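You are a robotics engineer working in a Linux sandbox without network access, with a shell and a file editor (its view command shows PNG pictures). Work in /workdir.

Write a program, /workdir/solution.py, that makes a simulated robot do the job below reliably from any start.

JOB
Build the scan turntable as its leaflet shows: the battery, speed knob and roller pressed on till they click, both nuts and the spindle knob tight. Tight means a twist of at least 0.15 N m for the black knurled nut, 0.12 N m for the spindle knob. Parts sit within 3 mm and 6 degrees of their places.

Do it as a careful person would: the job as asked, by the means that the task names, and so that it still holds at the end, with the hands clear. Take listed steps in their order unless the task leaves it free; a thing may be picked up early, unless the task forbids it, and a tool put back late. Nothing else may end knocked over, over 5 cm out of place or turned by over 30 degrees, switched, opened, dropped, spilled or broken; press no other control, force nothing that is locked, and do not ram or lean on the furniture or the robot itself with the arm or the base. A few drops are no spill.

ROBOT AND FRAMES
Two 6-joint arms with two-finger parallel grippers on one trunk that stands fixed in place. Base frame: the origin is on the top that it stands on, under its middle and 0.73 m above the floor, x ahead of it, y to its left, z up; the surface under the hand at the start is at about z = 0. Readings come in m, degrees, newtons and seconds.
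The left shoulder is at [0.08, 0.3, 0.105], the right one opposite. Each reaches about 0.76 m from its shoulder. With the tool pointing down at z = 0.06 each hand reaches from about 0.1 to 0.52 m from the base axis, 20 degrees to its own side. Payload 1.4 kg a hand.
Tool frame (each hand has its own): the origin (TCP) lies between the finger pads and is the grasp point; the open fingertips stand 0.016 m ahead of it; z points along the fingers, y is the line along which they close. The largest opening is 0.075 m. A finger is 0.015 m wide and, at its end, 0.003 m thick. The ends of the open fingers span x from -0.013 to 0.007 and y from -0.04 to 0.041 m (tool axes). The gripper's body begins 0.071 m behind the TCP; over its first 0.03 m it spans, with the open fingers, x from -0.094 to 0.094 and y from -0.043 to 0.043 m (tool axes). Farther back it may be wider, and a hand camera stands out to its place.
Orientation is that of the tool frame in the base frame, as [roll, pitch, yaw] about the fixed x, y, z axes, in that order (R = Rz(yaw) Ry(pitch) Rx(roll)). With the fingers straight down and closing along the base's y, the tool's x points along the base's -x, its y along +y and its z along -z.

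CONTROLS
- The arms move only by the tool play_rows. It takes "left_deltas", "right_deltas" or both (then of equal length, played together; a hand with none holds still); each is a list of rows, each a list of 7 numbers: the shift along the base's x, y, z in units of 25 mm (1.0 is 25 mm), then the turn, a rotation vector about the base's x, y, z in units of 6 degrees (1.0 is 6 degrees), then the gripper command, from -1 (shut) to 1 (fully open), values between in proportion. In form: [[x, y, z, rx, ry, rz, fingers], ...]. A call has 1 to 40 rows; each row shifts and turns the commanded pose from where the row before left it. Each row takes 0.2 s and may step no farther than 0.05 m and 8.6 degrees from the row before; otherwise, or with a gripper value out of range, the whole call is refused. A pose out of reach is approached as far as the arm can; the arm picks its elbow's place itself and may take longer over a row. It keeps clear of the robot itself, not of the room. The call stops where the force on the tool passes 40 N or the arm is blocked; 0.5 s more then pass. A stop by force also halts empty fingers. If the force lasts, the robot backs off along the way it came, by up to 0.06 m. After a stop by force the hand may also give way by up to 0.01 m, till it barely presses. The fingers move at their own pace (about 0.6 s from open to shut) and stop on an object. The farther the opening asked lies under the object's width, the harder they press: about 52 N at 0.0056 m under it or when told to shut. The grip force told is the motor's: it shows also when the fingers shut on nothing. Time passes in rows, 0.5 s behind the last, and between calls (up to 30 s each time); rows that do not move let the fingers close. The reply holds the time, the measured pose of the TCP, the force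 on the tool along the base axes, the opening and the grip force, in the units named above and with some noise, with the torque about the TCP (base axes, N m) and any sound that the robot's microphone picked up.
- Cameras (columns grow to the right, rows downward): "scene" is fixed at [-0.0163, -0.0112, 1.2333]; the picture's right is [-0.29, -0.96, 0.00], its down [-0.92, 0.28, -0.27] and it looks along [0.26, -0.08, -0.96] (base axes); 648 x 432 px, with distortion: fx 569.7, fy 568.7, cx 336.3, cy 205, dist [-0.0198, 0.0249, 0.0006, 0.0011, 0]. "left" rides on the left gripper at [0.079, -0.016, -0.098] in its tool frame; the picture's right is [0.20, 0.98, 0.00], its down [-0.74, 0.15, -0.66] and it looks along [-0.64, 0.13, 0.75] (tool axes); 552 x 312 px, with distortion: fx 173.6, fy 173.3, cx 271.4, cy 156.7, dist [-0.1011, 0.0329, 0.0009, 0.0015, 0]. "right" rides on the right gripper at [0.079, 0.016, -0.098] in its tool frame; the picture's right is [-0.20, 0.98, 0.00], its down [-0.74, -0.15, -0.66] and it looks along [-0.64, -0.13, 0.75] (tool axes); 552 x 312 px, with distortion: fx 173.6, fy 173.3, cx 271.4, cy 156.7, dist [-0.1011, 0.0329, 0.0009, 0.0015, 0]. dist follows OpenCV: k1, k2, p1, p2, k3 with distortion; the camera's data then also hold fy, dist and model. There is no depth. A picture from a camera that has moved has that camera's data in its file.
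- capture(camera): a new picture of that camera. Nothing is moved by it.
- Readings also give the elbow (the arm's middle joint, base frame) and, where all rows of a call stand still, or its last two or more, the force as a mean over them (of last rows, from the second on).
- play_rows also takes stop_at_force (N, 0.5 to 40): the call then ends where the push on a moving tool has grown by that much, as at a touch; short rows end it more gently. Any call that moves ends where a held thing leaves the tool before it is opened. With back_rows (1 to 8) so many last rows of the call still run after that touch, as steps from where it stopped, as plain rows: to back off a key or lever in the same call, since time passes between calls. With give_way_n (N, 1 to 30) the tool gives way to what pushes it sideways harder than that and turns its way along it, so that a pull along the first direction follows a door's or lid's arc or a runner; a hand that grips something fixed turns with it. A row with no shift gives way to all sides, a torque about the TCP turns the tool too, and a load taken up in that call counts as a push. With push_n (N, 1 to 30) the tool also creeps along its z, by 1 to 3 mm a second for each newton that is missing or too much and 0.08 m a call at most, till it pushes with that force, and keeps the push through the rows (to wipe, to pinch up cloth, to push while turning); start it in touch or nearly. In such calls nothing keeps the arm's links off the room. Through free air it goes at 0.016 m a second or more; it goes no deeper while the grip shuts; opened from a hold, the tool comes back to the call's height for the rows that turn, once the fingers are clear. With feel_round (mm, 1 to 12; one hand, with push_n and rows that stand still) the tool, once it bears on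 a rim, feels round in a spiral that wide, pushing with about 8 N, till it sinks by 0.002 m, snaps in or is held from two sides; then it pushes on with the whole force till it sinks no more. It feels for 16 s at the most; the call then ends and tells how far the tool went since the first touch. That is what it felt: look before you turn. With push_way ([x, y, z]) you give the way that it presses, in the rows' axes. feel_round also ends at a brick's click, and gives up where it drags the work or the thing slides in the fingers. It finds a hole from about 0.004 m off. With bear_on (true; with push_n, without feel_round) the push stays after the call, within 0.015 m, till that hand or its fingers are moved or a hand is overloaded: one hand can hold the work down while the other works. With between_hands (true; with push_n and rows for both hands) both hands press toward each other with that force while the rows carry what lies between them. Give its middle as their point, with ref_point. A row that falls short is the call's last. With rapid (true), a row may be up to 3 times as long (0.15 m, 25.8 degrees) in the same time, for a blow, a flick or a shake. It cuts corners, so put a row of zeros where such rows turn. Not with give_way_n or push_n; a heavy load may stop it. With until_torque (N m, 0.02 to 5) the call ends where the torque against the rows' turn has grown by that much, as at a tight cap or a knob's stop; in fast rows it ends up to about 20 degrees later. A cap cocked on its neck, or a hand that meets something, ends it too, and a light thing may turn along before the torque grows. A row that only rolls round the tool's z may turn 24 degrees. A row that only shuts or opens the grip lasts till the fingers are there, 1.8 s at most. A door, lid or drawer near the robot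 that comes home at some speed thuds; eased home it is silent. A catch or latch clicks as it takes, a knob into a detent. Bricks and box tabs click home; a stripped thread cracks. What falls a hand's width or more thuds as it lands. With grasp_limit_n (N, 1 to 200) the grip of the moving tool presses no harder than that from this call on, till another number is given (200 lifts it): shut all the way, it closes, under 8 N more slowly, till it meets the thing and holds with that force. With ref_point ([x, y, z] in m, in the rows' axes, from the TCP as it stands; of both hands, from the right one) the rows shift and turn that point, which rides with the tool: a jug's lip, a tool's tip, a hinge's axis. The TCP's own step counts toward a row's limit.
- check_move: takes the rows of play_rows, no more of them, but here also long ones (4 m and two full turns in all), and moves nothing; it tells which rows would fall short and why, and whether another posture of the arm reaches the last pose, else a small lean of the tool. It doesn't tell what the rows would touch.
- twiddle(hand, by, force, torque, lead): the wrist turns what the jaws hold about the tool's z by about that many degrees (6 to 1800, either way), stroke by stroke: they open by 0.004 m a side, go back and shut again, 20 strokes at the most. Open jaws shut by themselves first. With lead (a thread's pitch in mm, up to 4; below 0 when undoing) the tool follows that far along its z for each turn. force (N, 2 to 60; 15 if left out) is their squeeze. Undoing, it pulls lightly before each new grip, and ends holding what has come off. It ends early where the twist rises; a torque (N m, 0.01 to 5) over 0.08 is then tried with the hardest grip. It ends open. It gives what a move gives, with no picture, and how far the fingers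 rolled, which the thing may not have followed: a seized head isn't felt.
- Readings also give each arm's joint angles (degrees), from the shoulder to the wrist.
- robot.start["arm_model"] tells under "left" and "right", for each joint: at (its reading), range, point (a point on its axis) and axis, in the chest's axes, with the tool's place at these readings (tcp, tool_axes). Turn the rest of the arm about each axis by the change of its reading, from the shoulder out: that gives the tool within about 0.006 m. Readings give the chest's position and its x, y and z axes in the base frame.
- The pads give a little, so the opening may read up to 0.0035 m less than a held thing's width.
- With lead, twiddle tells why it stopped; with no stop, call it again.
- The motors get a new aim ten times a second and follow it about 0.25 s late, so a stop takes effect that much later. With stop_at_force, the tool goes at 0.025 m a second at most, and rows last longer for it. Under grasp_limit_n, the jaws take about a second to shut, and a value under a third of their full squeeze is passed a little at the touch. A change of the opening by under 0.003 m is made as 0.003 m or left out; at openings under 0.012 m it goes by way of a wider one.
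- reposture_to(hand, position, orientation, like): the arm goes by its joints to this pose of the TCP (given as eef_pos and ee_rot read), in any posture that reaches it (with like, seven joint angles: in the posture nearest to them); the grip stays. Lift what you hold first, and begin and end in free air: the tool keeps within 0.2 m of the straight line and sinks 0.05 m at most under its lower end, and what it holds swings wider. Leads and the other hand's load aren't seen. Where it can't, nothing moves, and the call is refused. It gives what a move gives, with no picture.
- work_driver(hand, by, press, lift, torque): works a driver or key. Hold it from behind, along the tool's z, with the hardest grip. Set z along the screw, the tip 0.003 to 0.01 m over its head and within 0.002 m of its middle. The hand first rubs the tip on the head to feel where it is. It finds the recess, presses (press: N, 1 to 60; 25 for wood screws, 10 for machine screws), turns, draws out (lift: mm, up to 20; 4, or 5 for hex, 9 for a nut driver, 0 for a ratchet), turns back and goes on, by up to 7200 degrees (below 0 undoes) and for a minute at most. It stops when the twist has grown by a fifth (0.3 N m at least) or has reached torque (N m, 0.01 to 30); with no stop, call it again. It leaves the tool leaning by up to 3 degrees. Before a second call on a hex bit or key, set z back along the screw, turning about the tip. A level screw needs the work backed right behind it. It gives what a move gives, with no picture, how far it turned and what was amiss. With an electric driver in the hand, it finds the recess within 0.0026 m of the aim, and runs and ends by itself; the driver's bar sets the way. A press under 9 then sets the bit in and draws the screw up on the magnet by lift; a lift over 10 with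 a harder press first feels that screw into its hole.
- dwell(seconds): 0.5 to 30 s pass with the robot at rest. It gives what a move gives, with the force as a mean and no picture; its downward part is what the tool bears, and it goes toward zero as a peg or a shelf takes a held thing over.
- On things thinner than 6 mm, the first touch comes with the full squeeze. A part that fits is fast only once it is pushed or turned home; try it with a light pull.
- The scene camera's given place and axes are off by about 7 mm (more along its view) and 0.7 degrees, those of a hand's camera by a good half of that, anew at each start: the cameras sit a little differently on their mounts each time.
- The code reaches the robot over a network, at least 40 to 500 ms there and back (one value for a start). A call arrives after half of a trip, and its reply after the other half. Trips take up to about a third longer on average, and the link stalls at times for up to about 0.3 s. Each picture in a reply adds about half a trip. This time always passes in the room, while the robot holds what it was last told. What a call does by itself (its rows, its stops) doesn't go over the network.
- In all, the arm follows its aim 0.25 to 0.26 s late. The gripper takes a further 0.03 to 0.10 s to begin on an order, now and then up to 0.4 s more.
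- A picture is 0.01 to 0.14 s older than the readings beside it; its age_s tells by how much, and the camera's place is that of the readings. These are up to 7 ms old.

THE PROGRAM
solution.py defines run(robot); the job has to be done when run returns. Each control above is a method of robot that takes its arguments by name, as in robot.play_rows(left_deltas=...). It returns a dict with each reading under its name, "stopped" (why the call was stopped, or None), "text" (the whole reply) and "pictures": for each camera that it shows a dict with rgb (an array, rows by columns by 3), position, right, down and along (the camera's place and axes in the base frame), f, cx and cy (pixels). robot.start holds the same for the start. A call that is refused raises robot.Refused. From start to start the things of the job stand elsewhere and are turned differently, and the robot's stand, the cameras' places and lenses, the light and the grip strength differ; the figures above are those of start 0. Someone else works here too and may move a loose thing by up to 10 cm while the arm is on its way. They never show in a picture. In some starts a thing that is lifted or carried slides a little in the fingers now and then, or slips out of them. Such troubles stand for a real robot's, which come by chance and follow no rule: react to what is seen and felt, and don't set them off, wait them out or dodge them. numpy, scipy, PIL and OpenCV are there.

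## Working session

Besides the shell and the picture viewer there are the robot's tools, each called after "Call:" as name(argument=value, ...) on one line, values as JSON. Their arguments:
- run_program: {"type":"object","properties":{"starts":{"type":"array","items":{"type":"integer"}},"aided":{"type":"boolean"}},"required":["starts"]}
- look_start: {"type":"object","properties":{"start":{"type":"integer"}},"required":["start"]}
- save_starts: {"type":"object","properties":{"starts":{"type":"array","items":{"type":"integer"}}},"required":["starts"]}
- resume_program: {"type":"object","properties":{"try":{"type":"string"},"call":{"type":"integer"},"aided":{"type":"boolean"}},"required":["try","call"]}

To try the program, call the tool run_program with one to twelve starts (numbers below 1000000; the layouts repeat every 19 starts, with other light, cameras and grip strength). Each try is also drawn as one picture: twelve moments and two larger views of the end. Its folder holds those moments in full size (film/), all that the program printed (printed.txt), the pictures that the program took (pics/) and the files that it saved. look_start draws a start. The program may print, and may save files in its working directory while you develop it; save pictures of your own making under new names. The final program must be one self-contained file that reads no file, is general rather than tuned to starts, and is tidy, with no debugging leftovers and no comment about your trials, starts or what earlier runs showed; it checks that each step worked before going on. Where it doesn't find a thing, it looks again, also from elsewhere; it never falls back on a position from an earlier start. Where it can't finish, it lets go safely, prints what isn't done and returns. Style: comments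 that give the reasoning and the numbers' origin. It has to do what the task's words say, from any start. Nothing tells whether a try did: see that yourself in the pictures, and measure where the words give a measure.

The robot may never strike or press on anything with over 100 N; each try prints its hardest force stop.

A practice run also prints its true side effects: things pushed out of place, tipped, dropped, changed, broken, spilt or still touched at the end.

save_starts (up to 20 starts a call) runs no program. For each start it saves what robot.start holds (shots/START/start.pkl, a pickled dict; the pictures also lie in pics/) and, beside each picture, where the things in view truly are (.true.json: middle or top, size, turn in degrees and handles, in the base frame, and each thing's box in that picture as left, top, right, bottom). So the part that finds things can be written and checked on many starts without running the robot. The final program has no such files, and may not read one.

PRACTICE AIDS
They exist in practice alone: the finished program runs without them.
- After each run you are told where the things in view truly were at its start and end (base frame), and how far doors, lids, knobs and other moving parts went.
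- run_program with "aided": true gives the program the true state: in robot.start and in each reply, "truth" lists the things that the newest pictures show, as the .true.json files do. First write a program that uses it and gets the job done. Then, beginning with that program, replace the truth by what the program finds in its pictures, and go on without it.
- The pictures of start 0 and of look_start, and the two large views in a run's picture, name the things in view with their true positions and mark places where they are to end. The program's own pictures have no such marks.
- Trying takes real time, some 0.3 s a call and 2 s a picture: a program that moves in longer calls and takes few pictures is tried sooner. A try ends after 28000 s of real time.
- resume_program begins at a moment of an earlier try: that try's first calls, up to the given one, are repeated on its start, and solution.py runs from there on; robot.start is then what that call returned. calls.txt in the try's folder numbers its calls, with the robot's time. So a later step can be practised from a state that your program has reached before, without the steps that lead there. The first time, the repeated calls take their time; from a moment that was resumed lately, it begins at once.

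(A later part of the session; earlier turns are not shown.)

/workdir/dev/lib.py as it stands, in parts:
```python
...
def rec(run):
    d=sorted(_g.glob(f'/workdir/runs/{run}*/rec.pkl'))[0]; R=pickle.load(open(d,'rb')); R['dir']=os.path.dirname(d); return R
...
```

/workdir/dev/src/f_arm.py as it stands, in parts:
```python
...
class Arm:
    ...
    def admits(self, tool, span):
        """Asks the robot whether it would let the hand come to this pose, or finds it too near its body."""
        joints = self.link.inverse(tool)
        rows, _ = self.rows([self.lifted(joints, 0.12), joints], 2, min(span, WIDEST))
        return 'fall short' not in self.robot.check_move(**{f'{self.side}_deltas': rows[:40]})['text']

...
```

```bash
cd /workdir/dev; cat src/h_table.py; cat src/c_kit.py
```

```text
# ---------------------------------------------------------------------------
# What is known of the table.
# ---------------------------------------------------------------------------

MAST = Shape([Cylinder(radius, 0, top, 'dark') for radius, top in ((54, 15), (40, 70), (26, 150))], pitch=9)
LEAFLET = Shape([Box((306, 433), 0, 3, 'white', sign=-1)], pitch=6)
LEANING = pose(0 * UP, about(1, -59 * DEG)) @ pose([0.153, 0, 0])  # A leaflet, from the middle of its foot.
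SMALL_PARTS = [kind for kind in KINDS if kind.radius < 0.017]  # From above they look much alike.
SURE = 1.0  # A sighting is worth more than this once a hand's camera has made out its edges.


def find_base(scan, shape):
    """The pose of the base (of this shape, with what is fitted to it), if the view shows it.  Only its
    rings and pins tell one end from the other: 0.76 or more of the edges match, against under 0.5."""
    ahead = lambda p: (p[..., 0] > 0.1) & (p[..., 0] < 0.65) & (np.abs(p[..., 1]) < 0.55)
    doubt = spread([4 * MM, 4 * MM, 8 * MM], [0.7 * DEG, 0.7 * DEG, 4 * DEG])
    fits = [search_fit(scan.view, shape, seen.pose @ standing(0, 0, half), doubt) for half in (0, np.pi)
            for seen in likeliest(scan.search(BASE, standing(0, 0, np.arange(0, 180, 10) * DEG), ahead, 128, 0.25))[:3]]
    best = max(fits, key=lambda fit: fit.match, default=None)
    note('find_base', fits=[(f.match, f.pose) for f in fits])  # DEV
    return levelled(best.pose) if best and best.match > 0.55 else None


def find_leaflets(view, base):
    """The room that the leaflets take, in strips: ours stands behind the base, the neighbour's to its left."""
    strips, guess = [], standing(base[0, 3] + 0.14, base[1, 3])
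    for doubt in spread([0.03, 0.05, MM], [0.1 * DEG, DEG, 2 * DEG]), spread([4 * MM, 0.04, MM], [0.1 * DEG, DEG, DEG]):
        fit = max((search_fit(view, LEAFLET, guess @ LEANING, doubt) for _ in range(3)), key=lambda f: f.match)
        # One that is not made out is given more room.
        place, spare = (fit.pose, 6) if fit.match > 0.5 else (guess @ LEANING, 30)
        strips += [carry(place, block((x, x + 10), (-216 - spare, 216 + spare), (-3, spare))) for x in range(-153, 153, 10)]
        guess = place @ inverse(LEANING) @ pose([0, 0.67, 0])
    return strips


def find_rack(scan, base):
    """The wooden rack's outline, as a flat piece; it is 15 mm thick."""
    rows, columns = np.nonzero(ndimage.binary_opening(length((scan.tones - TONES['wood']) * TONE_WEIGHTS) < 0.55, iterations=2))
    points = scan.view.on_plane(np.c_[columns, rows], 15 * MM) if len(rows) else np.zeros((0, 3))
    points = points[(np.abs(points[:, 0] - 0.35) < 0.3) & (np.abs(points[:, 1] - base[1, 3]) < 0.45)]
    if len(points) < 100:
        return []
    points = points[length(points - np.median(points, 0)) < 0.11]
    corners = cv2.boxPoints(cv2.minAreaRect(points[:, :2].astype(np.float32)))
    return [np.array([[*corner, z] for corner in corners for z in (0, 15 * MM)])]


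class Table:
    """The base's pose, what is fitted to it (in its frame), the loose things, and what stands fixed."""

    def __init__(self, arms):
        self.arms, self.base = arms, None
        self.fitted, self.loose = [Thing(BASE, np.eye(4))], []
        self.fixtures, self.rack, self.clutter = MAST.pieces, [], []
        self.overview = None  # The scan of the scene camera's last picture.
        self.mistakes = []    # Sightings that a closer look did not bear out.

    @property
    def build(self):
        return Thing(Assembly(self.fitted), self.base)

    def chart(self, view):
        """Finds the fixtures in a picture of the scene camera.  The wall is where the mat ends."""
        self.fixtures = MAST.pieces + find_leaflets(view, self.base)
        scan = self.scan(view)
        wall = view.on_plane(np.argwhere(ndimage.binary_opening(scan.mat, iterations=4))[::20, ::-1])[:, 0].max()
        self.fixtures.append(block((max(wall, self.base[0, 3] + 0.25) / MM, 900), (-900, 900), (0, 600)))
        self.rack = find_rack(scan, self.base)

    def scan(self, view, with_build=False):
        """A scan in which the robot and the fixtures are left out, and mostly the build too."""
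        robot = [piece for arm in self.arms for piece in arm.pieces(arm is not view.arm)]
        return Scan(view, self.fixtures + self.rack + robot + ([] if with_build else self.build.pieces))

    def terrain(self, arm, extra=()):
        """All that is in this arm's way, with the other arm as a column where it is parked.  Beyond
        our share of the table the neighbour's things are not told apart."""
        y = 300 if arm.side == 'right' else -300
        others = [block((10, 110), (y - 50, y + 50), (0, 450)), block((150, 700), (self.base[1, 3] / MM + 560, 900), (0, 90))]
        things = [piece for thing in [self.build] + self.loose for piece in thing.pieces]
        return Terrain(self.fixtures + self.rack + self.clutter + things + others + list(extra))

    def is_ours(self, points):
        return (points[..., 0] > 0.02) & (points[..., 0] < 0.72) & (np.abs(points[..., 1] - self.base[1, 3]) < 0.56)

    def needed(self, kind):
        return sum(step.kind is kind for step in STEPS) - sum(thing.shape is kind for thing in self.fitted)

    def parts(self, kind):
        """The loose things that are taken for the parts of this kind."""
        alike = [thing for thing in self.loose if thing.shape is kind and thing.worth > 0.2]
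        return sorted(alike, key=lambda thing: -thing.worth)[:self.needed(kind)]

    def foreign(self, place):
        """A malus for what lies beyond the yellow line, 0.35 m left of the base, among the neighbour's things."""
        return 2 * np.clip(place[1, 3] - self.base[1, 3] - 0.38, 0, 0.1)

    def take_in(self, scan, wanted):
        """Where `wanted` holds, forgets the things that are gone and searches by colour for the kinds
        that are not yet accounted for.  Gives the new sightings."""
        self.loose = [thing for thing in self.loose if not (wanted(thing.pose[:3, 3]) and scan.is_bare(thing))]
        kinds = [kind for kind in KINDS if sum(part.worth > SURE for part in self.parts(kind)) < self.needed(kind)]
        new = []
        for seen in likeliest([seen for kind in kinds for seen in scan.search(kind, kind.upright, wanted)]):
            mistaken = sum(old.shape is seen.shape and overlap(old, seen) for old in self.mistakes)
            seen.worth = max(0.01, seen.quality - 0.3 * mistaken - self.foreign(seen.pose))
            rivals = [thing for thing in self.loose if overlap(thing, seen)]
            if all(thing.worth < seen.worth for thing in rivals) and not overlap(seen, Thing(BASE, self.base)):
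                self.loose = [thing for thing in self.loose if thing not in rivals] + [seen]
                new.append(seen)
        return new

    def take_stock(self, view):
        """Brings all that is loose up to date from a picture of the scene camera."""
        self.overview = self.scan(view)
        self.take_in(self.overview, self.is_ours)
        self.clutter = [piece for piece in self.overview.strangers(self.loose) if self.is_ours(piece.mean(0))]
        note('stock', cam=view.pose, loose=[(t.shape, t.pose, t.worth) for t in self.loose], clutter=[c.mean(0) for c in self.clutter])  # DEV

    def identify(self, scan, thing):
        """Tells by its edges and colours in a hand's picture what a thing is, and just where.  The right
        kind has 0.6 to 0.95 of its edges matched."""
        view, others, options = scan.view, self.around(thing), []
        if len(view.edge_marks(thing.shape, thing.pose, others)[0]) < 0.5 * len(thing.edges(view.eye)):
            return
        for kind in SMALL_PARTS if thing.shape in SMALL_PARTS else [thing.shape]:
            doubt = spread(np.array([5, 5, 1.5]) * MM, np.array([0.3, 0.3, 0.01 if kind.period == 15 else 9]) * DEG)
            guess = levelled(thing.pose) if thing.pose[2, 3] < 7 * MM else thing.pose
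            # Prints and shadows have edges too, so the place that the colours suggest is tried as well.
            fits = [search_fit(view, kind, guess, doubt, others)]
            fits += [Fit(view, kind, guess, doubt, others, start=seen.pose) for seen in scan.match(kind, guess, 12)]
            for fit in fits:
                colour = max([-0.5] + [seen.quality for seen in scan.match(kind, fit.pose, 2)])
                options.append((fit.match + colour + 0.1 * (kind is thing.shape), kind, fit))
        score, kind, fit = max(options, key=lambda option: option[0])
        note('ident', was=thing.shape, worth=thing.worth, kind=kind, score=score, match=fit.match, pose=fit.pose, guess=thing.pose, cam=view.pose, tool=view.arm.tool, w=view.arm.opening)  # DEV
        if min(fit.match, score - 0.15) - self.foreign(fit.pose) > 0.58:
            thing.shape, thing.pose, thing.doubt = kind, fit.pose, fit.doubt
            thing.worth = SURE + fit.match - self.foreign(fit.pose)
            self.loose = [other for other in self.loose if other is thing or not overlap(other, thing)]
            self.clutter = [piece for piece in self.clutter if length(piece.mean(0) - fit.pose[:3, 3]) > kind.radius + 0.02]
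        else:
            thing.worth = 0.0
            self.mistakes.append(copy.copy(thing))

    def examine(self, view, centre):
        """Brings the things around a point up to date from a hand's picture: colours propose, edges confirm."""
        scan = self.scan(view)
        wanted = lambda points: (length(points[..., :2] - centre[:2]) < 0.12) & self.is_ours(points)
        for thing in [thing for thing in self.loose if wanted(thing.pose[:3, 3])]:
            self.identify(scan, thing)
        for thing in self.take_in(scan, wanted):
            self.identify(scan, thing)

    def hiding_places(self, kind):
        """Where to look for a part: at what may be one, at all else that has not been made out, then all over the table."""
        odd = [piece.mean(0) for piece in self.clutter] + [t.pose[:3, 3] for t in self.loose if t.worth < SURE]
        grid = [np.array([x, self.base[1, 3] + y, 0]) for x in (0.08, 0.22, 0.36, 0.5) for y in np.arange(-0.45, 0.5, 0.15)]
        places = []
        for place in [part.pose[:3, 3] for part in self.parts(kind)] + sorted(odd, key=lambda p: self.foreign(pose(p))) + grid:
            if all(length(place - other) > 0.06 for other in places):
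                places.append(place * [1, 1, 0])
        return places

    def bare_spots(self, terrain, kind, near):
        """Spots between the robot and the leaflet where a part can stand well clear of all else, nearest first."""
        spots = [np.array([x, y, 0]) for x in np.arange(0.18, 0.47, 0.035) for y in np.arange(-0.42, 0.3, 0.035)]
        spots = [spot for spot in spots if spot[1] < self.base[1, 3] + 0.3 and terrain.is_bare(spot, kind.radius + 0.018)
                 and self.overview.is_bare(Thing(kind, pose(spot)), 0.9)]
        return sorted(spots, key=lambda spot: length(spot - near))

    def around(self, part):
        """The things that may hide some of a part."""
        return [self.build] + [other for other in self.loose if other is not part
                               and length(other.pose[:3, 3] - part.pose[:3, 3]) < other.shape.radius + 0.1]

    def host(self, step):
        return next(thing for thing in self.fitted if thing.shape is (step.host or BASE))

    def place(self, step, turn=0.0):
        """Pose of the step's part in the base's frame, once it is fitted."""
        return levelled(self.host(step).pose @ standing(*step.at, turn), step.seat)

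    def sight_base(self, view, step, part):
        """The base's pose as this view shows it, with `part` in front; brings the step's host up to date.
        This pose shares the calibration's errors with all else in the view, so they drop out."""
        build = self.build
        away = self.base[:3, 3] - view.eye
        fit = Fit(view, build.shape, self.base, spread(1.5 * MM, 0.4 * DEG, arm=away), [part])
        if fit.count < 100:  # So little of it tells nothing.
            return self.base
        if fit.match < 0.6:  # The base may have been pushed.
            doubt = spread(1 * MM, 0.3 * DEG, arm=away) + spread([6 * MM, 6 * MM, 0], [0, 0, 3 * DEG])
            fit = max(fit, search_fit(view, build.shape, self.base, doubt, [part]), key=lambda f: f.match)
        note('base', cam=view.pose, tool=view.arm.tool, w=view.arm.opening, pose=fit.pose, match=fit.match, count=fit.count, fitted=[(t.shape, t.pose) for t in self.fitted], part=(part.shape, part.pose))  # DEV
        if fit.match < (0.35 if length(gap(fit.pose, self.base)[:3]) < 5 * MM else 0.65):
            raise Setback('the base is not where it was')
        self.base = levelled(fit.pose)
        if step.host:
            # A host has some play in its seat, and the platter may turn.
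            host = self.host(step)
            others = [part] + [Thing(t.shape, fit.pose @ t.pose) for t in self.fitted if t is not host]
            doubt = spread([0.4 * MM, 0.4 * MM, 0.2 * MM], [0.1 * DEG, 0.1 * DEG, (4 if step.host is PLATTER else 1) * DEG])
            seen = Fit(view, host.shape, fit.pose @ host.pose, doubt, others)
            if seen.match > 0.45:
                host.pose = levelled(inverse(fit.pose) @ seen.pose, host.pose[2, 3])
        return fit.pose


# ---------------------------------------------------------------------------
# The kit.  Sizes were measured by fitting these shapes to close pictures from all sides.
# ---------------------------------------------------------------------------

def thirds(radius, middle=0.0):
    return [(middle + radius * np.cos(a), radius * np.sin(a)) for a in np.radians([0, 120, 240])]


# Places on the base plate, whose x runs from the battery's end to the turntable's (mm).
FRAME, PINS, MOTOR_RING, AXLE, SPINDLE = (-88.6, 38), (-88.8, -34.5), (-29.6, 0), (1.2, 0), (52, 0)
STUDS = [(-29.6, -43.1), (-29.6, 43.1)]
POST_RINGS = thirds(48.2, SPINDLE[0])
PLATE = 13.5


def stepped_pin(at, *steps):
    """A pin on the plate, from the radius and the top of each of its steps."""
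    lows = [PLATE] + [top for _, top in steps]
    return [Cylinder(radius, low, top, 'metal', at=at) for (radius, top), low in zip(steps, lows)]


BASE = Shape(
    [Box((250, 140), 2.7, PLATE, 'dark', sign=1), Cylinder(17.3, PLATE, 25.2, 'metal', at=MOTOR_RING, sign=-1)]
    + [Cylinder(2.2, PLATE, 21, 'yellow', at=(PINS[0] + x, PINS[1]), sign=-1) for x in (-14, 14)]
    + [Cylinder(13.3, PLATE, 25.1, 'metal', at=at, sign=-1) for at in POST_RINGS]
    + [solid for at in STUDS for solid in stepped_pin(at, (6.4, 58), (2.7, 76.8))]
    + stepped_pin(AXLE, (6.7, 43.4), (3.9, 61.3)) + stepped_pin(SPINDLE, (9.1, 43.6), (5, 87.6), (2.4, 97.2)),
    rings=[(*MOTOR_RING, 14.1, 25.2, 1)] + [(*at, 9.3, 25.1, 1) for at in POST_RINGS],
    frames=[(*FRAME, 61.2, 39.5, 18.7, -1), (*FRAME, 53.4, 31.9, 18.7, 1)], pitch=3)


class Kind(Shape):
    """A kind of part.  It is gripped `level` above its foot, across one of its `widths` (along
    its y and, if there are two, along its x), or anyhow if the grip is `round`.  Turned by
    `period` degrees it is the same."""

    def __init__(self, name, solids, level, widths, round=True, period=15, **marks):
        super().__init__(solids, **marks)
        self.name, self.level, self.period = name, level * MM, period
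        self.grips = {yaw: widths[0] * MM for yaw in range(0, 360, 15)} if round else {
            yaw + half: width * MM for yaw, width in zip((0, 90), widths) for half in (0, 180) if width}
        # The turns in which it is looked for; a long thing takes finer ones.
        self.upright = standing(0, 0, np.arange(0, period, 15 if self.radius > 0.04 else 30) * DEG)


CONTROLLER = Kind('speed controller', [Box((45.7, 35.6), 0.6, 17.5, 'blue'), Cylinder(5.7, 17.5, 20.4, 'metal'),
                                       Cylinder(2.8, 20.4, 30.3, 'metal')], 12.5, (36, 46), round=False, period=180)
BATTERY = Kind('battery', [Box((52, 29.8), 0.4, 19.3, 'green')], 15.5, (30, 52), round=False, period=180,
               patches=[Box((42, 15), 19.3, 19.3, 'print')])
MOTOR = Kind('motor', [Cylinder(13.1, 0, 11, 'mirror'), Cylinder(13.2, 11, 23.5, 'copper'),
                       Cylinder(13.1, 23.5, 27.5, 'metal'), Cylinder(2.1, 27.5, 38.2, 'metal')], 24, (26,))
SPEED_KNOB = Kind('speed knob', [Cylinder(9.8, 0.5, 14.5, 'white')], 9, (20,))
ROLLER = Kind('roller', [Cylinder(8, 0.1, 12, 'orange')], 9, (16,))
IDLER = Kind('idler', [Cylinder(22.2, 0.8, 11.8, 'black')], 9, (44,),
             rings=[(0, 0, 17.3, 11.8, -1), (0, 0, 5, 11.8, 1)], patches=[Cylinder(17.3, 11.8, 11.8, 'yellow')])
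DRUM = Kind('drum', [Cylinder(28.2, 1, 12.1, 'white'), Cylinder(16.1, 12.1, 22.1, 'white')], 20.5, (32,),
            rings=[(0, 0, 5.6, 22.1, 1)])
POST = Kind('ball post', [Cylinder(9, 0, 44.2, 'dark'), Ball(5.6, 46.5, 'chrome')], 33, (18,))
BRIDGE = Kind('bridge', [Box((25.8, 110.3), 0, 10.1, 'red')], 8.5, (0, 26), round=False, period=180,
              rings=[(0, y, 4.1, 10.1, 1) for _, y in STUDS])
NUT = Kind('nut', [Cylinder(7, 0, 4, 'black'), Cylinder(10.9, 4, 15.8, 'black')], 12, (22,), rings=[(0, 0, 3.1, 15.8, 1)])
BOSSES = thirds(48)
PLATTER = Kind('platter', [Cylinder(64, 0.5, 6, 'grey'), Cylinder(15, 6, 22, 'grey')]
               + [Cylinder(7.8, 6, 15.3, 'grey', at=at) for at in BOSSES], 17.5, (30,), period=120,
               rings=[(0, 0, 5.6, 22, 1)] + [(*at, 4.3, 15.3, 1) for at in BOSSES])
SPINDLE_KNOB = Kind('spindle knob', [Cylinder(16.7, 0.5, 14, 'mirror'), Cylinder(16.5, 14, 15, 'metal')], 9, (33,))
PEG = Kind('marker peg', [Cylinder(3.8, 0, 9, 'blue'), Cylinder(6.4, 9, 31, 'blue'), Ball(7.9, 36.7, 'white')], 27, (16,))


class Step:
    """A part and its place, `at` (mm) on the base or on the part that is its `host`.  Heights are
    of the part's foot above the table: it meets the pin or the hole's mouth at `rim` (and nothing
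    above `top`), goes in from up to `play` off, and ends at `seat`.  Some go in by only a short
    `lead` before they have to be pressed or screwed."""

    def __init__(self, kind, at, seat, rim, play, finish=None, host=None, top=None, lead=0):
        self.kind, self.at, self.finish, self.host = kind, np.array(at) * MM, finish, host
        self.seat, self.rim, self.play, self.top, self.lead = np.array([seat, rim, play, top or rim, lead]) * MM


# The leaflet's steps, in its order.
STEPS = [Step(CONTROLLER, PINS, 14, 22, 0.9), Step(BATTERY, FRAME, 14, 19, 1.3, 'click', lead=3),
         Step(MOTOR, MOTOR_RING, 14, 25.5, 1.5), Step(SPEED_KNOB, (0, 0), 35, 45, 0.9, 'click', CONTROLLER),
         Step(ROLLER, (0, 0), 44, 53, 0.9, 'click', MOTOR), Step(IDLER, AXLE, 44, 61.5, 1.1),
         Step(DRUM, SPINDLE, 44, 88, 1.3, top=97), *[Step(POST, at, 14, 25.5, 1.2) for at in POST_RINGS],
         Step(BRIDGE, MOTOR_RING, 58, 77, 1.5), *[Step(NUT, at, 68, 77, 1.5, 'screw', lead=2.8) for at in STUDS],
         Step(PLATTER, SPINDLE, 66, 88, 1.3, top=97), Step(SPINDLE_KNOB, SPINDLE, 89.5, 97, 1.5, 'screw', lead=2),
         *[Step(PEG, at, 72, 81.5, 1.0, host=PLATTER) for at in BOSSES]]
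KINDS = list(dict.fromkeys(step.kind for step in STEPS))
```

```bash
cd /workdir/dev; cat lib.py | head -70; cat sh.py; cat y1.py; cat src/a_head.py | head -40
```

```text
import os; os.environ['OMP_NUM_THREADS']='1'; os.environ['OPENBLAS_NUM_THREADS']='1'
import glob as _g, pickle, json, time, sys
for _f in sorted(_g.glob('/workdir/dev/src/*.py')): exec(compile(open(_f).read(),_f,'exec'))
from vw import load,mont,gam,zoom
np.set_printoptions(precision=2,suppress=True,linewidth=200)
def overlay(v,items,sc=3,pad=10,others=(),flip=True):
    im=cv2.resize(gam(v.rgb.astype(np.uint8)),None,fx=sc,fy=sc,interpolation=cv2.INTER_CUBIC); U=[]
    for (sh,pl),col in zip(items,itertools.cycle([(255,0,0),(0,255,255),(255,255,0)])):
        uv=v.edge_marks(sh,pl,others)[1]; U.append(uv)
        for u in uv: cv2.circle(im,tuple(((u+.5)*sc-.5).round().astype(int)),1,col,-1)
    uv=np.vstack(U)
    if len(uv) and pad is not None:
        lo=np.maximum((uv.min(0)-pad)*sc,0).astype(int); hi=((uv.max(0)+pad)*sc).astype(int); im=im[lo[1]:hi[1],lo[0]:hi[0]]
    return im[::-1,::-1] if flip else im
def rec(run):
    d=sorted(_g.glob(f'/workdir/runs/{run}*/rec.pkl'))[0]; R=pickle.load(open(d,'rb')); R['dir']=os.path.dirname(d); return R
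def pic_of(R,call):
    """picture of the given call (1-based)"""
    name,kw,r,_=R['log'][call-1]; cam=kw['camera']; p=dict(r['pictures'][cam])
    files=sorted((f for f in _g.glob(R['dir']+'/pics/*_%s.png'%cam) if not os.path.basename(f).startswith('000')),key=lambda f:int(os.path.basename(f).split('_')[0]))
    later=sum(l[0]=='capture' and l[1]['camera']==cam for l in R['log'][call:])
    p['rgb']=cv2.imread(files[-1-later])[:,:,::-1]; return p
def note(*a,**k): NOTES.append((a,k))
NOTES=[]
"""sh.py RUN FROM TO [tags] : notes in short"""
from lib import *
R=rec(sys.argv[1]); a,b=int(sys.argv[2]),int(sys.argv[3]); tags=sys.argv[4:]
np.set_printoptions(precision=1); mm=lambda v:np.asarray(v)*1e3
for n in R['notes']:
    t=n['tag']
    if not a<=n['call']<=b or t=='truth' or tags and t not in tags: continue
    if t=='move': o=(n['kind'],n['arm'],'%.1f'%n['cost'],n['spot'],'tilt %.0f'%(180-np.degrees(lean_of(n['grip']))),mm(n['pose'][:3,3]))
    elif t in('hover','low','held'): o=('%.2f'%n['match']+('/%.2f'%n['m0'] if 'm0' in n else ''),mm(n['pose'][:3,3]),'lean %.1f'%np.degrees(lean_of(n['pose'])))+(('d',mm(gap(n['pose'],n['guess'])[:3]),np.degrees(gap(n['pose'],n['guess'])[3:])) if 'guess' in n else ())+(('w %.1f'%mm(n['w']),) if t=='held' else ())
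    elif t=='ident': o=(n['was'][-5:],'%.2f'%n['worth'],'>',n['kind'][-5:],'s%.2f m%.2f'%(n['score'],n['match']),mm(n['pose'][:3,3]),'d',mm(gap(n['pose'],n['guess'])[:3]))
    elif t=='stock': o=(' '.join('%s%.0f(%.0f,%.0f)'%(k.replace('spindle ','S').split()[-1][:3],w*100,*mm(p[:2,3])) for k,p,w in n['loose']),'clutter',' '.join('(%.0f,%.0f)'%tuple(mm(c[:2])) for c in n['clutter']))
    elif t=='base': o=('%.2f'%n['match'],n['count'],mm(n['pose'][:3,3]),np.degrees(turn_vector(n['pose'][:3,:3])))
    elif t=='peck': o=(mm(n['spot']),mm(n['at']),'h %.1f'%mm(n['h']),n['F'])
    elif t in('sink','press'): o=(mm(n['at']),'h %.1f up %.1f'%(mm(n['h']),mm(n['up'])),n['F'],n.get('rocks',n.get('snap')))
    elif t=='stroke': o=(n['stop'] and n['stop'][:20],'T %.2f r %.0f'%(n['T'],np.degrees(n['reached'])),n['F'],mm(n['at']),'w %.1f'%mm(n['w']))
    elif t=='creep': o=('T %.2f %.0f'%(n['T'],np.degrees(n['angle'])),)
    elif t=='inspect': o=('%.2f/%.2f'%(n['match'],n['m1']),n['count'],mm(n['off'][:3]),np.degrees(n['off'][3:]))
    elif t=='scene': o=('%.2f'%n['match'],mm(n['pose'][:3,3]),mm(n['first'][:3,3]),mm(n['base'][:3,3]))
    elif t=='find_base': o=([round(float(m),2) for m,_ in n['fits']],)
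    elif t=='setback': o=(n['text'],)
    else: o=({k:v for k,v in n.items() if k not in('tag','call')},)
    print(n['call'],t,*o)
TNAME={'speed controller':CONTROLLER,'battery pack':BATTERY,'can motor':MOTOR,'speed knob':SPEED_KNOB,'drive roller':ROLLER,'idler wheel':IDLER,'drum wheel':DRUM,'ball post':POST,'motor bridge':BRIDGE,'black knurled nut':NUT,'scan platter':PLATTER,'spindle knob':SPINDLE_KNOB,'marker peg':PEG}
class DevJob(Job):
    """checkpoints, and a line of print for each step"""
    def work(s,step):
        checkpoint(s); n=len(REC.notes); c=len(REC.log)
        try: s.persist(lambda setbacks: s.advance(step, setbacks), TRIES)
        finally: print(summary(step,REC.notes[n:],len(REC.log)-c,c+BASECALL),end='; ')
    def run(s):
        if not STATE: s.prepare()
        try:
            for step in STEPS[s.done:LAST]: s.work(step); s.done+=1
        except Setback: print('GAVE UP'); return
        checkpoint(s); s.overlook()
def summary(step,N,calls,c):
    g=lambda t:[n for n in N if n['tag']==t]; o='%d %s %s p%d'%(c,step.kind.name[-4:],''.join(n['arm'][0] for n in g('move')),sum(n['depth']<step.rim for n in g('peck')))
    if g('sink') and g('sink')[-1]['rocks']: o+=' r%d'%g('sink')[-1]['rocks']
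    if g('stroke'): o+=' s%d T%.2f'%(len(g('stroke')),g('stroke')[-1]['T'])
    if g('inspect'): o+=' m'+','.join('%.0f'%(i['match']*100) for i in g('inspect'))
    return o
LAST=99; TRIES=4
def run(robot):
    s=restore() if STATE else DevJob(robot); s.robot=robot
    for a in s.arms: a.robot=robot
    if not hasattr(s,'thread'):  # old checkpoint
        s.thread=None
        for a in s.arms:
            a.command=a.motors.forward(a.aim); a.follow(a.lifted(a.joints,0.17)); P=a.motors.forward(a.joints)
            a.read(robot.reposture_to(hand=a.side,position=P[:3,3].tolist(),orientation=Rotation.from_matrix(P[:3,:3]).as_euler('xyz',degrees=True).tolist(),like=np.insert(np.degrees(a.joints),2,0).tolist())); a.take_stand(); a.command=P
    s.run()
"""Builds the scan turntable as its leaflet shows."""

import copy
import itertools

import cv2
import numpy as np
from scipy import ndimage
from scipy.optimize import least_squares
from scipy.spatial.transform import Rotation

MM = 0.001
DEG = np.pi / 180
UP = np.array([0.0, 0.0, 1.0])
RANDOM = np.random.default_rng(0)


class Setback(Exception):
    """Something did not go as planned; the step has to be taken up anew."""


# ---------------------------------------------------------------------------
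# Poses: 4 x 4 matrices; all helpers also take stacks of them.
# ---------------------------------------------------------------------------

def turn(vector):
    """Rotation matrix of a rotation vector."""
    vector = np.asarray(vector, float)
    flat = Rotation.from_rotvec(vector.reshape(-1, 3)).as_matrix()
    return flat.reshape(vector.shape[:-1] + (3, 3))


def turn_vector(matrix):
    """Rotation vector of a rotation matrix."""
    flat = Rotation.from_matrix(matrix.reshape(-1, 3, 3)).as_rotvec()
    return flat.reshape(matrix.shape[:-1])


def about(axis, angle):
    """Rotation about the x, y or z axis (0, 1, 2)."""
```

```bash
cd /workdir/dev; cat > t71.py <<'EOF'
import sys, re
from lib import *
for run in sys.argv[1:]:
    R = rec(run)
    for i,(name,kw,reply,t) in enumerate(R['log']):
        if isinstance(reply,dict) and name=='play_rows' and ('out of reach' in reply.get('text','') or (reply.get('stopped') and 'torque' not in reply['stopped'])):
            side='left' if 'left_deltas' in kw else 'right'
            txt=reply['text']
            lines=[l for l in txt.split('\n') if 'reach' in l or 'stopp' in l]
            print(run,i+1,side,len(kw[side+'_deltas']),'rows',reply[side+'_joint angles'],reply[side+'_eef_pos'],'|',' / '.join(lines)[:330])
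EOF
python t71.py 031_start20 031_start22 031_start23 031_start25 031_start28 031_start29 031_start30 031_start32 031_start34 031_start35 031_start36 031_start37
```

```text
031_start20 339 right 8 rows [81.9, 38.8, 0.0, 69.0, 56.6, 68.7, -50.2] [0.0983, 0.1744, 0.0531] | right hand out of reach, approached as far as the arm can: row 7 (row 7: the arm would meet the robot's body; short by 0.003 m and 0.0 degrees)
031_start20 342 right 7 rows [82.0, 39.3, 0.0, 70.4, 56.0, 68.5, -50.1] [0.0959, 0.1699, 0.0425] | right hand out of reach, approached as far as the arm can: row 1 (row 1: the arm would meet the robot's body; short by 0.005 m and 1.0 degrees)
031_start20 345 right 6 rows [82.2, 39.5, 0.0, 70.5, 56.0, 68.5, -50.0] [0.0949, 0.1693, 0.041] | right hand out of reach, approached as far as the arm can: row 1 (row 1: the arm would meet the robot's body; short by 0.006 m and 1.0 degrees)
031_start20 492 right 7 rows [82.7, 37.4, 0.0, 76.6, 46.0, 73.2, -34.7] [0.0971, 0.1763, 0.032] | right hand out of reach, approached as far as the arm can: row 7 (row 7: the arm would meet the robot's body; short by 0.005 m and 0.0 degrees)
031_start20 505 right 7 rows [82.6, 37.4, 0.0, 75.4, 47.0, 73.4, -34.5] [0.0978, 0.1779, 0.0368] | right hand out of reach, approached as far as the arm can: row 5 (row 5: the arm would meet the robot's body; short by 0.004 m and 0.0 degrees)
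031_start20 530 right 6 rows [80.2, 35.6, 0.0, 75.2, 49.7, 63.4, -51.0] [0.0982, 0.1776, 0.0549] | right hand out of reach, approached as far as the arm can: row 6 (row 6: the arm would meet the robot's body; short by 0.007 m and 0.0 degrees)
031_start20 531 right 1 rows [80.2, 35.6, 0.0, 75.2, 49.8, 63.4, -51.0] [0.098, 0.1775, 0.0546] | right hand out of reach, approached as far as the arm can: row 1 (row 1: the arm would meet the robot's body; short by 0.007 m and 0.0 degrees)
031_start20 532 right 1 rows [80.2, 35.6, 0.0, 75.3, 49.8, 63.4, -51.0] [0.098, 0.1774, 0.0546] | right hand out of reach, approached as far as the arm can: row 1 (row 1: the arm would meet the robot's body; short by 0.007 m and 0.0 degrees)
031_start23 494 right 11 rows [-46.0, -0.8, 0.0, 127.6, 85.4, 85.6, 12.2] [0.1347, -0.3458, 0.0909] | right hand out of reach, approached as far as the arm can: row 11 (row 11: the arm would meet the robot's body; short by 0.005 m and 1.0 degrees)
031_start23 497 right 3 rows [-46.0, -0.8, 0.0, 127.8, 85.4, 85.8, 12.2] [0.1336, -0.3455, 0.0905] | right hand out of reach, approached as far as the arm can: row 2 (row 2: the arm would meet the robot's body; short by 0.005 m and 0.0 degrees)
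031_start23 500 right 3 rows [-46.2, -0.8, 0.0, 127.8, 85.9, 86.4, 12.4] [0.1314, -0.3456, 0.0919] | right hand out of reach, approached as far as the arm can: row 3 (row 3: the arm would meet the robot's body; short by 0.006 m and 0.0 degrees)
031_start23 503 right 3 rows [-46.3, -0.9, 0.0, 127.8, 86.0, 86.5, 12.4] [0.1309, -0.3456, 0.0922] | right hand out of reach, approached as far as the arm can: row 2 (row 2: the arm would meet the robot's body; short by 0.006 m and 0.0 degrees)
031_start23 506 right 3 rows [-46.2, -1.0, 0.0, 127.8, 86.4, 86.5, 12.4] [0.1298, -0.3447, 0.0933] | right hand out of reach, approached as far as the arm can: row 3 (row 3: the arm would meet the robot's body; short by 0.005 m and 0.0 degrees)
031_start25 78 right 14 rows [35.2, 23.7, 0.0, 69.8, 81.4, 80.0, -50.6] [0.3636, -0.0915, 0.1463] | stopped in row 14 (right hand): the held thing left the tool; the commanded pose is now the measured one
031_start28 358 left 16 rows [13.1, -11.4, 0.0, 134.3, 51.3, 89.7, -6.1] [0.2428, 0.2614, 0.0377] | stopped in row 1 (left hand): the held thing left the tool; the commanded pose is now the measured one
031_start32 856 left 6 rows [76.0, 40.4, 0.0, 67.0, 43.9, 63.5, -36.9] [0.1376, -0.2211, 0.0676] | left hand out of reach, approached as far as the arm can: row 5 (row 5: the arm would meet the robot's body; short by 0.007 m and 0.0 degrees)
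031_start32 859 left 6 rows [76.1, 40.4, 0.0, 67.1, 43.8, 63.5, -36.9] [0.137, -0.2216, 0.0673] | left hand out of reach, approached as far as the arm can: row 1 (row 1: the arm would meet the robot's body; short by 0.004 m and 0.0 degrees)
031_start32 860 left 1 rows [76.1, 40.4, 0.0, 67.2, 43.8, 63.5, -36.9] [0.1369, -0.2215, 0.0672] | left hand out of reach, approached as far as the arm can: row 1 (row 1: the arm would meet the robot's body; short by 0.003 m and 0.0 degrees)
031_start32 863 left 6 rows [76.2, 40.4, 0.0, 67.2, 43.7, 63.5, -36.9] [0.1364, -0.2214, 0.0669] | left hand out of reach, approached as far as the arm can: row 1 (row 1: the arm would meet the robot's body; short by 0.003 m and 1.0 degrees)
031_start34 55 left 26 rows [89.5, -3.5, 0.0, 105.0, 74.8, 88.3, -24.3] [0.0752, 0.0685, 0.1359] | left hand out of reach, approached as far as the arm can: row 26 (row 26: the arm would meet the robot's body; short by 0.007 m and 2.0 degrees)
031_start36 135 right 7 rows [30.2, -7.2, 0.0, 141.5, 59.8, 84.9, 9.7] [0.1386, -0.2287, 0.0177] | right hand out of reach, approached as far as the arm can: row 7 (row 7: the arm would meet the robot's body; short by 0.004 m and 0.0 degrees)
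031_start36 138 right 7 rows [30.4, -7.1, 0.0, 141.8, 59.6, 84.9, 9.8] [0.1378, -0.2288, 0.0164] | right hand out of reach, approached as far as the arm can: row 1 (row 1: the arm would meet the robot's body; short by 0.004 m and 1.0 degrees)
031_start36 141 right 7 rows [30.2, -6.8, 0.0, 141.8, 59.4, 84.9, 9.7] [0.1375, -0.2294, 0.0155] | right hand out of reach, approached as far as the arm can: row 1 (row 1: the arm would meet the robot's body; short by 0.004 m and 1.0 degrees)
031_start36 151 right 7 rows [30.0, -7.2, 0.0, 141.6, 59.7, 84.9, 9.6] [0.139, -0.229, 0.0174] | right hand out of reach, approached as far as the arm can: row 7 (row 7: the arm would meet the robot's body; short by 0.005 m and 0.0 degrees)
031_start36 161 right 7 rows [29.8, -7.8, 0.0, 141.1, 60.7, 85.2, 9.7] [0.1396, -0.2297, 0.0207] | right hand out of reach, approached as far as the arm can: row 7 (row 7: the arm would meet the robot's body; short by 0.006 m and 0.0 degrees)
031_start37 329 right 9 rows [9.7, -7.9, 0.0, 136.9, 71.7, 86.4, 6.6] [0.1426, -0.2699, 0.0503] | right hand out of reach, approached as far as the arm can: row 9 (row 9: the arm would meet the robot's body; short by 0.006 m and 0.0 degrees)
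031_start37 332 right 6 rows [9.8, -7.8, 0.0, 136.9, 71.4, 86.4, 6.8] [0.1431, -0.2696, 0.0492] | right hand out of reach, approached as far as the arm can: row 1 (row 1: the arm would meet the robot's body; short by 0.004 m and 1.0 degrees)
031_start37 720 left 6 rows [87.5, 30.0, 0.0, 78.3, 46.5, 109.8, 43.3] [0.1088, -0.1754, 0.0825] | left hand out of reach, approached as far as the arm can: row 3 (row 3: the arm would meet the robot's body; short by 0.007 m and 0.0 degrees)
```

```bash
cd /workdir/dev; cat > t72.py <<'EOF'
import sys, re
from lib import *
R = rec(sys.argv[1]); a,b=int(sys.argv[2]),int(sys.argv[3])
for i,(name,kw,reply,t) in enumerate(R['log']):
    if not a<=i+1<=b: continue
    if name=='check_move':
        k=list(kw)[0]; print(i+1,'check',k,len(kw[k]),reply['text'][:500].replace('\n',' / '))
    elif name=='play_rows':
        side='left' if 'left_deltas' in kw else 'right'
        print(i+1,side,len(kw[side+'_deltas']),reply[side+'_joint angles'],reply[side+'_eef_pos'],reply[side+'_opening'],'OOR' if 'out of reach' in reply['text'] else '',reply['stopped'] or '', reply.get('heard') or '')
    else: print(i+1,name,kw if name=='capture' else '')
EOF
python t72.py 031_start20 324 352; python t72.py 031_start23 484 500; python t72.py 031_start36 128 142
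```

```text
324 capture {'camera': 'right'}
325 right 21 [-69.8, -10.1, 0.0, 75.1, 80.0, 90.0, 0.2] [0.1544, -0.5555, 0.301] 0.0369   
326 capture {'camera': 'scene'}
327 check right_deltas 20 right hand would fall short: row 15, 17, 18, 19, 20 (row 15: the arm would meet the other arm; short by 0.01 m and 1.0 degrees; no clear posture reaches the last pose from here; it does with the tool turned by [21.0, 20.0, 6.0] degrees about the base axes)
328 check right_deltas 19 right hand would fall short: row 17, 18, 19 (row 17: the arm would meet the robot's body; short by 0.026 m and 2.0 degrees; no clear posture reaches the last pose from here)
329 check right_deltas 20 right hand would fall short: row 15, 16, 17, 18, 19, 20 (row 15: the arm would meet the other arm; short by 0.016 m and 1.0 degrees; no clear posture reaches the last pose from here)
330 check right_deltas 18 right hand would fall short: row 16, 17, 18 (row 16: the arm would meet the robot's body; short by 0.026 m and 2.0 degrees; no clear posture reaches the last pose from here)
331 check right_deltas 18 right hand would fall short: row 14, 15, 16, 17, 18 (row 14: the arm would meet the other arm; short by 0.012 m and 1.0 degrees; no clear posture reaches the last pose from here)
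332 check right_deltas 20 right hand would fall short: row 15, 17, 18, 19, 20 (row 15: the arm would meet the other arm; short by 0.005 m and 1.0 degrees; no clear posture reaches the last pose from here)
333 check right_deltas 20 right hand would fall short: row 15, 16, 17, 18, 19, 20 (row 15: the arm would meet the other arm; short by 0.019 m and 2.0 degrees; no clear posture reaches the last pose from here)
334 check right_deltas 20 every row is in reach
335 right 31 [81.6, 38.4, 0.0, 60.8, 63.5, 68.8, -50.4] [0.1025, 0.1792, 0.0935] 0.0399   
336 capture {'camera': 'right'}
337 capture {'camera': 'right'}
338 capture {'camera': 'right'}
339 right 8 [81.9, 38.8, 0.0, 69.0, 56.6, 68.7, -50.2] [0.0983, 0.1744, 0.0531] 0.0399 OOR  
340 right 1 [82.0, 39.3, 0.0, 69.3, 56.7, 68.5, -50.2] [0.0969, 0.1723, 0.048] 0.0399   
341 right 1 [82.0, 39.3, 0.0, 69.7, 56.3, 68.5, -50.1] [0.0964, 0.1719, 0.0463] 0.05   
342 right 7 [82.0, 39.3, 0.0, 70.4, 56.0, 68.5, -50.1] [0.0959, 0.1699, 0.0425] 0.05 OOR  
343 right 1 [82.1, 39.4, 0.0, 70.5, 56.0, 68.5, -50.1] [0.0955, 0.1694, 0.041] 0.05   
344 right 1 [82.1, 39.5, 0.0, 70.5, 56.0, 68.5, -50.1] [0.0955, 0.1694, 0.0409] 0.0599   
345 right 6 [82.2, 39.5, 0.0, 70.5, 56.0, 68.5, -50.0] [0.0949, 0.1693, 0.041] 0.0599 OOR  
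346 right 1 [82.1, 39.8, 0.0, 70.9, 56.0, 68.5, -50.0] [0.0944, 0.1667, 0.0363] 0.0599   
347 right 1 [82.2, 39.8, 0.0, 70.9, 56.1, 68.5, -50.1] [0.0942, 0.1666, 0.036] 0.0699   
348 right 7 [82.1, 40.3, 0.0, 65.7, 62.3, 68.4, -50.1] [0.0943, 0.1637, 0.0548] 0.0699   
349 right 31 [-70.9, -11.1, 0.0, 77.0, 79.3, 88.9, -0.8] [0.1503, -0.5538, 0.2968] 0.0699   
350 capture {'camera': 'scene'}
351 check left_deltas 20 every row is in reach
352 left 23 [28.6, 44.3, 0.0, 52.0, 58.5, 88.4, -3.9] [0.5133, 0.0512, 0.0903] 0.0395   
484 capture {'camera': 'right'}
485 right 16 [-69.3, -9.9, 0.0, 74.7, 80.2, 90.8, 0.5] [0.1544, -0.5554, 0.3016] 0.0286   
486 capture {'camera': 'scene'}
487 check right_deltas 10 right hand would fall short: row 5, 6, 7, 8, 9, 10 (row 5: the arm would meet the robot's body; short by 0.004 m and 1.0 degrees; another posture of the arm reaches the last pose)
488 check right_deltas 9 right hand would fall short: row 4 (row 4: the arm would meet the robot's body; short by 0.004 m and 1.0 degrees; another posture of the arm reaches the last pose)
489 check right_deltas 9 right hand would fall short: row 4, 5, 6, 7, 8, 9 (row 4: the arm would meet the robot's body; short by 0.01 m and 2.0 degrees; another posture of the arm reaches the last pose)
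490 check right_deltas 9 right hand would fall short: row 4, 5, 6, 7, 8, 9 (row 4: the arm would meet the robot's body; short by 0.011 m and 2.0 degrees; another posture of the arm reaches the last pose)
491 check right_deltas 9 right hand would fall short: row 9 (row 9: the arm would meet the robot's body; short by 0.005 m and 1.0 degrees; no clear posture reaches the last pose from here; it does with the tool turned by [-10.0, 10.0, 6.0] degrees about the base axes)
492 check right_deltas 10 right hand would fall short: row 5, 6 (row 5: the arm would meet the robot's body; short by 0.006 m and 1.0 degrees; another posture of the arm reaches the last pose)
493 check right_deltas 9 every row is in reach
494 right 11 [-46.0, -0.8, 0.0, 127.6, 85.4, 85.6, 12.2] [0.1347, -0.3458, 0.0909] 0.0356 OOR  
495 right 1 [-46.0, -0.8, 0.0, 127.6, 85.3, 85.7, 12.2] [0.1346, -0.3459, 0.0908] 0.0356   
496 right 1 [-46.0, -0.9, 0.0, 127.6, 85.4, 85.7, 12.2] [0.1344, -0.3458, 0.0909] 0.0455   
497 right 3 [-46.0, -0.8, 0.0, 127.8, 85.4, 85.8, 12.2] [0.1336, -0.3455, 0.0905] 0.0455 OOR  
498 right 1 [-46.0, -0.8, 0.0, 127.8, 85.4, 85.9, 12.2] [0.1333, -0.3457, 0.0905] 0.0455   
499 right 1 [-46.0, -0.8, 0.0, 127.8, 85.4, 85.9, 12.3] [0.1333, -0.3456, 0.0905] 0.0556   
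500 right 3 [-46.2, -0.8, 0.0, 127.8, 85.9, 86.4, 12.4] [0.1314, -0.3456, 0.0919] 0.0556 OOR  
128 capture {'camera': 'right'}
129 right 24 [-70.0, -9.8, 0.0, 75.0, 80.1, 89.7, -0.2] [0.1538, -0.5563, 0.3] 0.0472   
130 capture {'camera': 'scene'}
131 check right_deltas 12 every row is in reach
132 right 16 [30.1, -13.4, 0.0, 130.8, 76.0, 84.7, 11.0] [0.1406, -0.2257, 0.0803] 0.0382   
133 capture {'camera': 'right'}
134 right 6 [30.4, -9.5, 0.0, 138.9, 64.7, 84.6, 10.3] [0.1375, -0.2273, 0.0353] 0.0382   
135 right 7 [30.2, -7.2, 0.0, 141.5, 59.8, 84.9, 9.7] [0.1386, -0.2287, 0.0177] 0.0382 OOR  
136 right 1 [30.2, -7.1, 0.0, 141.5, 59.8, 84.9, 9.7] [0.1385, -0.2285, 0.0174] 0.0382   
137 right 1 [30.4, -7.1, 0.0, 141.8, 59.6, 84.9, 9.8] [0.1379, -0.2288, 0.0164] 0.048   
138 right 7 [30.4, -7.1, 0.0, 141.8, 59.6, 84.9, 9.8] [0.1378, -0.2288, 0.0164] 0.048 OOR  
139 right 1 [30.4, -7.1, 0.0, 141.8, 59.6, 85.0, 9.8] [0.1378, -0.2289, 0.0164] 0.048   
140 right 1 [30.2, -6.8, 0.0, 141.8, 59.4, 84.9, 9.7] [0.1375, -0.2294, 0.0156] 0.0581   
141 right 7 [30.2, -6.8, 0.0, 141.8, 59.4, 84.9, 9.7] [0.1375, -0.2294, 0.0155] 0.0581 OOR  
142 right 1 [30.2, -6.8, 0.0, 141.8, 59.4, 84.9, 9.7] [0.1375, -0.2294, 0.0155] 0.0581   
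```

```bash
cd /workdir/dev; cat src/e_kin.py
```

```text
# ---------------------------------------------------------------------------
# An arm's geometry.
# ---------------------------------------------------------------------------

JOINTS = [0, 1, 3, 4, 5, 6]  # The readings' third joint is a fixed dummy.
TOOL_DOWN = np.diag([-1.0, 1.0, -1.0])


class Linkage:
    """Joint angles to tool pose and back.  The arm swings about an upright axis, pitches about
    three parallel ones, and ends in two wrist axes that cross, so there is a closed form."""

    def __init__(self, model, chest):
        self.stand, self.zero = np.eye(4), np.radians(model['at'])[JOINTS]
        self.low, self.high = np.radians(model['range'])[JOINTS].T
        self.points = np.array(model['point'])[JOINTS] + chest
        self.axes = unit(np.array(model['axis'])[JOINTS])
        left, _, right = np.linalg.svd(np.array(model['tool_axes']).T)
        self.tool = pose(np.add(model['tcp'], chest), left @ right)
        # Restate it all for the posture in which the arm points ahead and the tool straight down.
        square = self.zero * [0, 1, 1, 1, 0, 0] + [0, 0, 0, 0, np.pi / 2, 0]
        pointing = self.forward(square)[:3, 2]
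        square[3] += np.arctan2(pointing[0], -pointing[2])
        self.tool, self.points, axes = self.frames(square)
        self.zero, self.axes = square, np.round(axes)
        self.points[:, 1] = self.points[0, 1]
        self.points[4] = self.points[5] = [*self.points[5, :2], self.points[4, 2]]

    def amended(self, offsets, stand, longer):
        """The same arm with offsets in its joints, standing elsewhere, and with its tool shifted."""
        out = copy.copy(self)
        out.zero, out.stand, out.tool = self.zero - offsets, stand, self.tool @ pose(longer)
        return out

    def frames(self, q):
        """The tool's pose, and a point on and the direction of each joint's axis."""
        spins = turn((q - self.zero)[..., None] * self.axes)
        t, points, axes = self.stand, [], []
        for i, (point, axis) in enumerate(zip(self.points, self.axes)):
            t = t @ pose(point - spins[..., i, :, :] @ point, spins[..., i, :, :])
            points.append(carry(t, point[None])[..., 0, :])
            axes.append(t[..., :3, :3] @ axis)
        return t @ self.tool, np.stack(points, -2), np.stack(axes, -2)

    def forward(self, q):
        return self.frames(q)[0]

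    def jacobian(self, q, point=None):
        """Step of the tool (about the TCP or a given point) for each joint's turn."""
        tool, points, axes = self.frames(q)
        point = tool[..., None, :3, 3] if point is None else point
        return np.swapaxes(np.concatenate([np.cross(axes, point - points), axes], -1), -1, -2)

    def inverse(self, tool):
        """Joint angles with the elbow up; not a number where the arm is too short."""
        motion = inverse(self.stand) @ tool @ inverse(self.tool)
        wrist = carry(motion, self.points[4:5])[..., 0, :] - self.points[0] * [1, 1, 0]
        swing = np.arctan2(wrist[..., 1], wrist[..., 0])
        rest = about(2, -swing) @ motion[..., :3, :3]  # = Ry(pitch) Rx(tip) Rz(roll)
        pitch = np.arctan2(rest[..., 0, 2], rest[..., 2, 2])
        tip = -np.arcsin(np.clip(rest[..., 1, 2], -1, 1))
        roll = np.arctan2(rest[..., 1, 0], rest[..., 1, 1])
        # In the arm's plane a point is x - iz, so that a pitch multiplies it by exp(i pitch).
        shoulder, elbow, fist, cross = (p[0] - 1j * p[2] for p in self.points[1:5])
        upper, fore = elbow - shoulder, fist - elbow
        goal = (self.points[0, 0] + length(wrist[..., :2]) - 1j * wrist[..., 2]
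                - (cross - fist) * np.exp(1j * pitch) - shoulder)
        cosine = (np.abs(goal) ** 2 - abs(upper) ** 2 - abs(fore) ** 2) / (2 * abs(upper) * abs(fore))
        bend = np.arccos(np.where(np.abs(cosine) < 1, cosine, np.nan)) - np.angle(fore / upper)
        with np.errstate(invalid='ignore'):
            lift = np.angle(goal / (upper + fore * np.exp(1j * bend)))
        turns = np.stack([swing, lift, bend, pitch - lift - bend, tip, roll], -1)
        return self.zero + turns * self.axes.sum(1)

    def room(self, q):
        """Angle to the nearest end of a joint's range."""
        return np.nan_to_num(np.minimum(q - self.low, self.high - q).min(-1), nan=-1)


# A finger's cross-sections in the tool frame, from its tip back, as measured in the hand camera's
# pictures (mm): z; far and near x; inner and outer y, counted from the gripping face.
FINGER = np.array([[14, -3.5, 6.8, 0, 2.7], [9, -8.6, 7.6, 0.1, 3.2], [-3, -19.3, 7.6, 0.3, 5.2],
                   [-16, -29.1, 8.4, 0.6, 7.2], [-37, -46.8, 9, 1.6, 15.4], [-57, -57, 8.8, 1.8, 23.6],
                   [-87, -62, 9, 2, 26]]) * MM


def finger_corners(side, opening):
    """Corners of the sections of the finger on the -y or +y side."""
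    return np.array([[[x, side * (opening / 2 + y), s[0]] for x in s[1:3] for y in s[3:5]] for s in FINGER])


class FingerOutline:
    """The dark fingers' outline as their own camera sees it; it can be fitted like a shape."""

    def __init__(self, opening):
        self.rows = []
        for side in -1, 1:
            corners = finger_corners(side, opening)
            line = np.vstack([corners[5::-1, 3], corners[:1, 2], corners[:5, 0]])
            self.rows += [line_edge(a, b, side, 2 * MM) for a, b in zip(line, line[1:])]

    def edges(self, eye):
        return np.vstack(self.rows)


def block(*ranges):
    """Corners of a box, from its ranges of x, y and z in mm."""
    return np.array(list(itertools.product(*ranges))) * MM


def hand_pieces(opening):
    """Convex pieces of the gripper, as points in the tool frame."""
    pieces = [block((-94, 14), (-48, 48), (-101, -66)), block((-80, -8), (-36, 36), (-200, -101))]
    for side in (-1, 1):
        corners = finger_corners(side, opening)
        pieces += [corners[i:i + 2].reshape(-1, 3) for i in range(len(corners) - 1)]
    return pieces


def finger_balls(opening):
    """Balls (x, y, z, radius in the tool frame) that fill the fingers, from the tips back."""
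    balls = []
    for z in np.array([14.7, 11, 7, 2, -3, -9, -15, -22, -30, -39, -49, -60, -74]) * MM:
        far, near, inner, outer = (np.interp(-z, -FINGER[:, 0], column) for column in FINGER.T[1:])
        radius = max(outer - inner, 2.6 * MM) / 2
        for x in np.linspace(far + radius, near - radius, 5):
            balls += [[x, side * (opening / 2 + inner + radius), z, radius] for side in (-1, 1)]
    return np.array(balls)


def body_balls(camera):
    """The same for the gripper's body, the wrist, and the camera on its stalk."""
    balls = [[x, y, -84, 19] for x in np.linspace(-76, -4, 5) for y in (-30, -10, 10, 30)]
    balls += [[-44, 0, z, 38] for z in (-125, -160)] + [[x, 0, -108, 13] for x in (25, 45)]
    return np.vstack([np.array(balls) * MM, [*(camera + np.array([4, 0, -5]) * MM), 21 * MM]])


class Terrain:
    """Heights of what stands on the table, for telling how far points are from all of it."""
    CELL = 2 * MM
    CORNER, CELLS = np.array([-0.2, -0.9]), np.array([550, 900])
    RANGES = np.array([0, 1, 2, 3, 4, 6, 8, 11, 14, 18, 23, 29, 36, 46])  # In cells.

    def __init__(self, pieces):
        """Each convex piece counts as solid from its highest point down."""
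        heights = np.zeros(self.CELLS, np.float32)
        for piece in sorted(pieces, key=lambda points: points[:, 2].max()):
            cv2.fillConvexPoly(heights, cv2.convexHull(self.cells(piece)[:, ::-1].copy()), float(piece[:, 2].max()))
        layers = [heights]
        for step in np.diff(self.RANGES):
            layers.append(cv2.dilate(layers[-1], cv2.getStructuringElement(cv2.MORPH_ELLIPSE, (2 * step + 1,) * 2)))
        self.highest = np.stack(layers, -1)  # The highest top within each range.
        self.beside = (np.r_[0, (self.RANGES[1:] + self.RANGES[:-1]) / 2] * self.CELL).astype(np.float32)

    def cells(self, points):
        return np.clip((points[..., :2] - self.CORNER) / self.CELL + 0.5, 0, self.CELLS - 1).astype(np.int32)

    def distance(self, points):
        """Distance of each point from the nearest thing or the table, up to 82 mm."""
        cells = self.cells(points)
        over = np.maximum(points[..., 2:].astype(np.float32) - self.highest[cells[..., 0], cells[..., 1]], 0)
        return np.minimum(np.sqrt((over * over + self.beside ** 2).min(-1)), self.beside[-1])

    def is_bare(self, point, radius):
        """Whether nothing stands within this radius of a point on the table."""
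        return self.highest[(*self.cells(point), np.searchsorted(self.beside, min(radius, self.beside[-1])))] == 0
```

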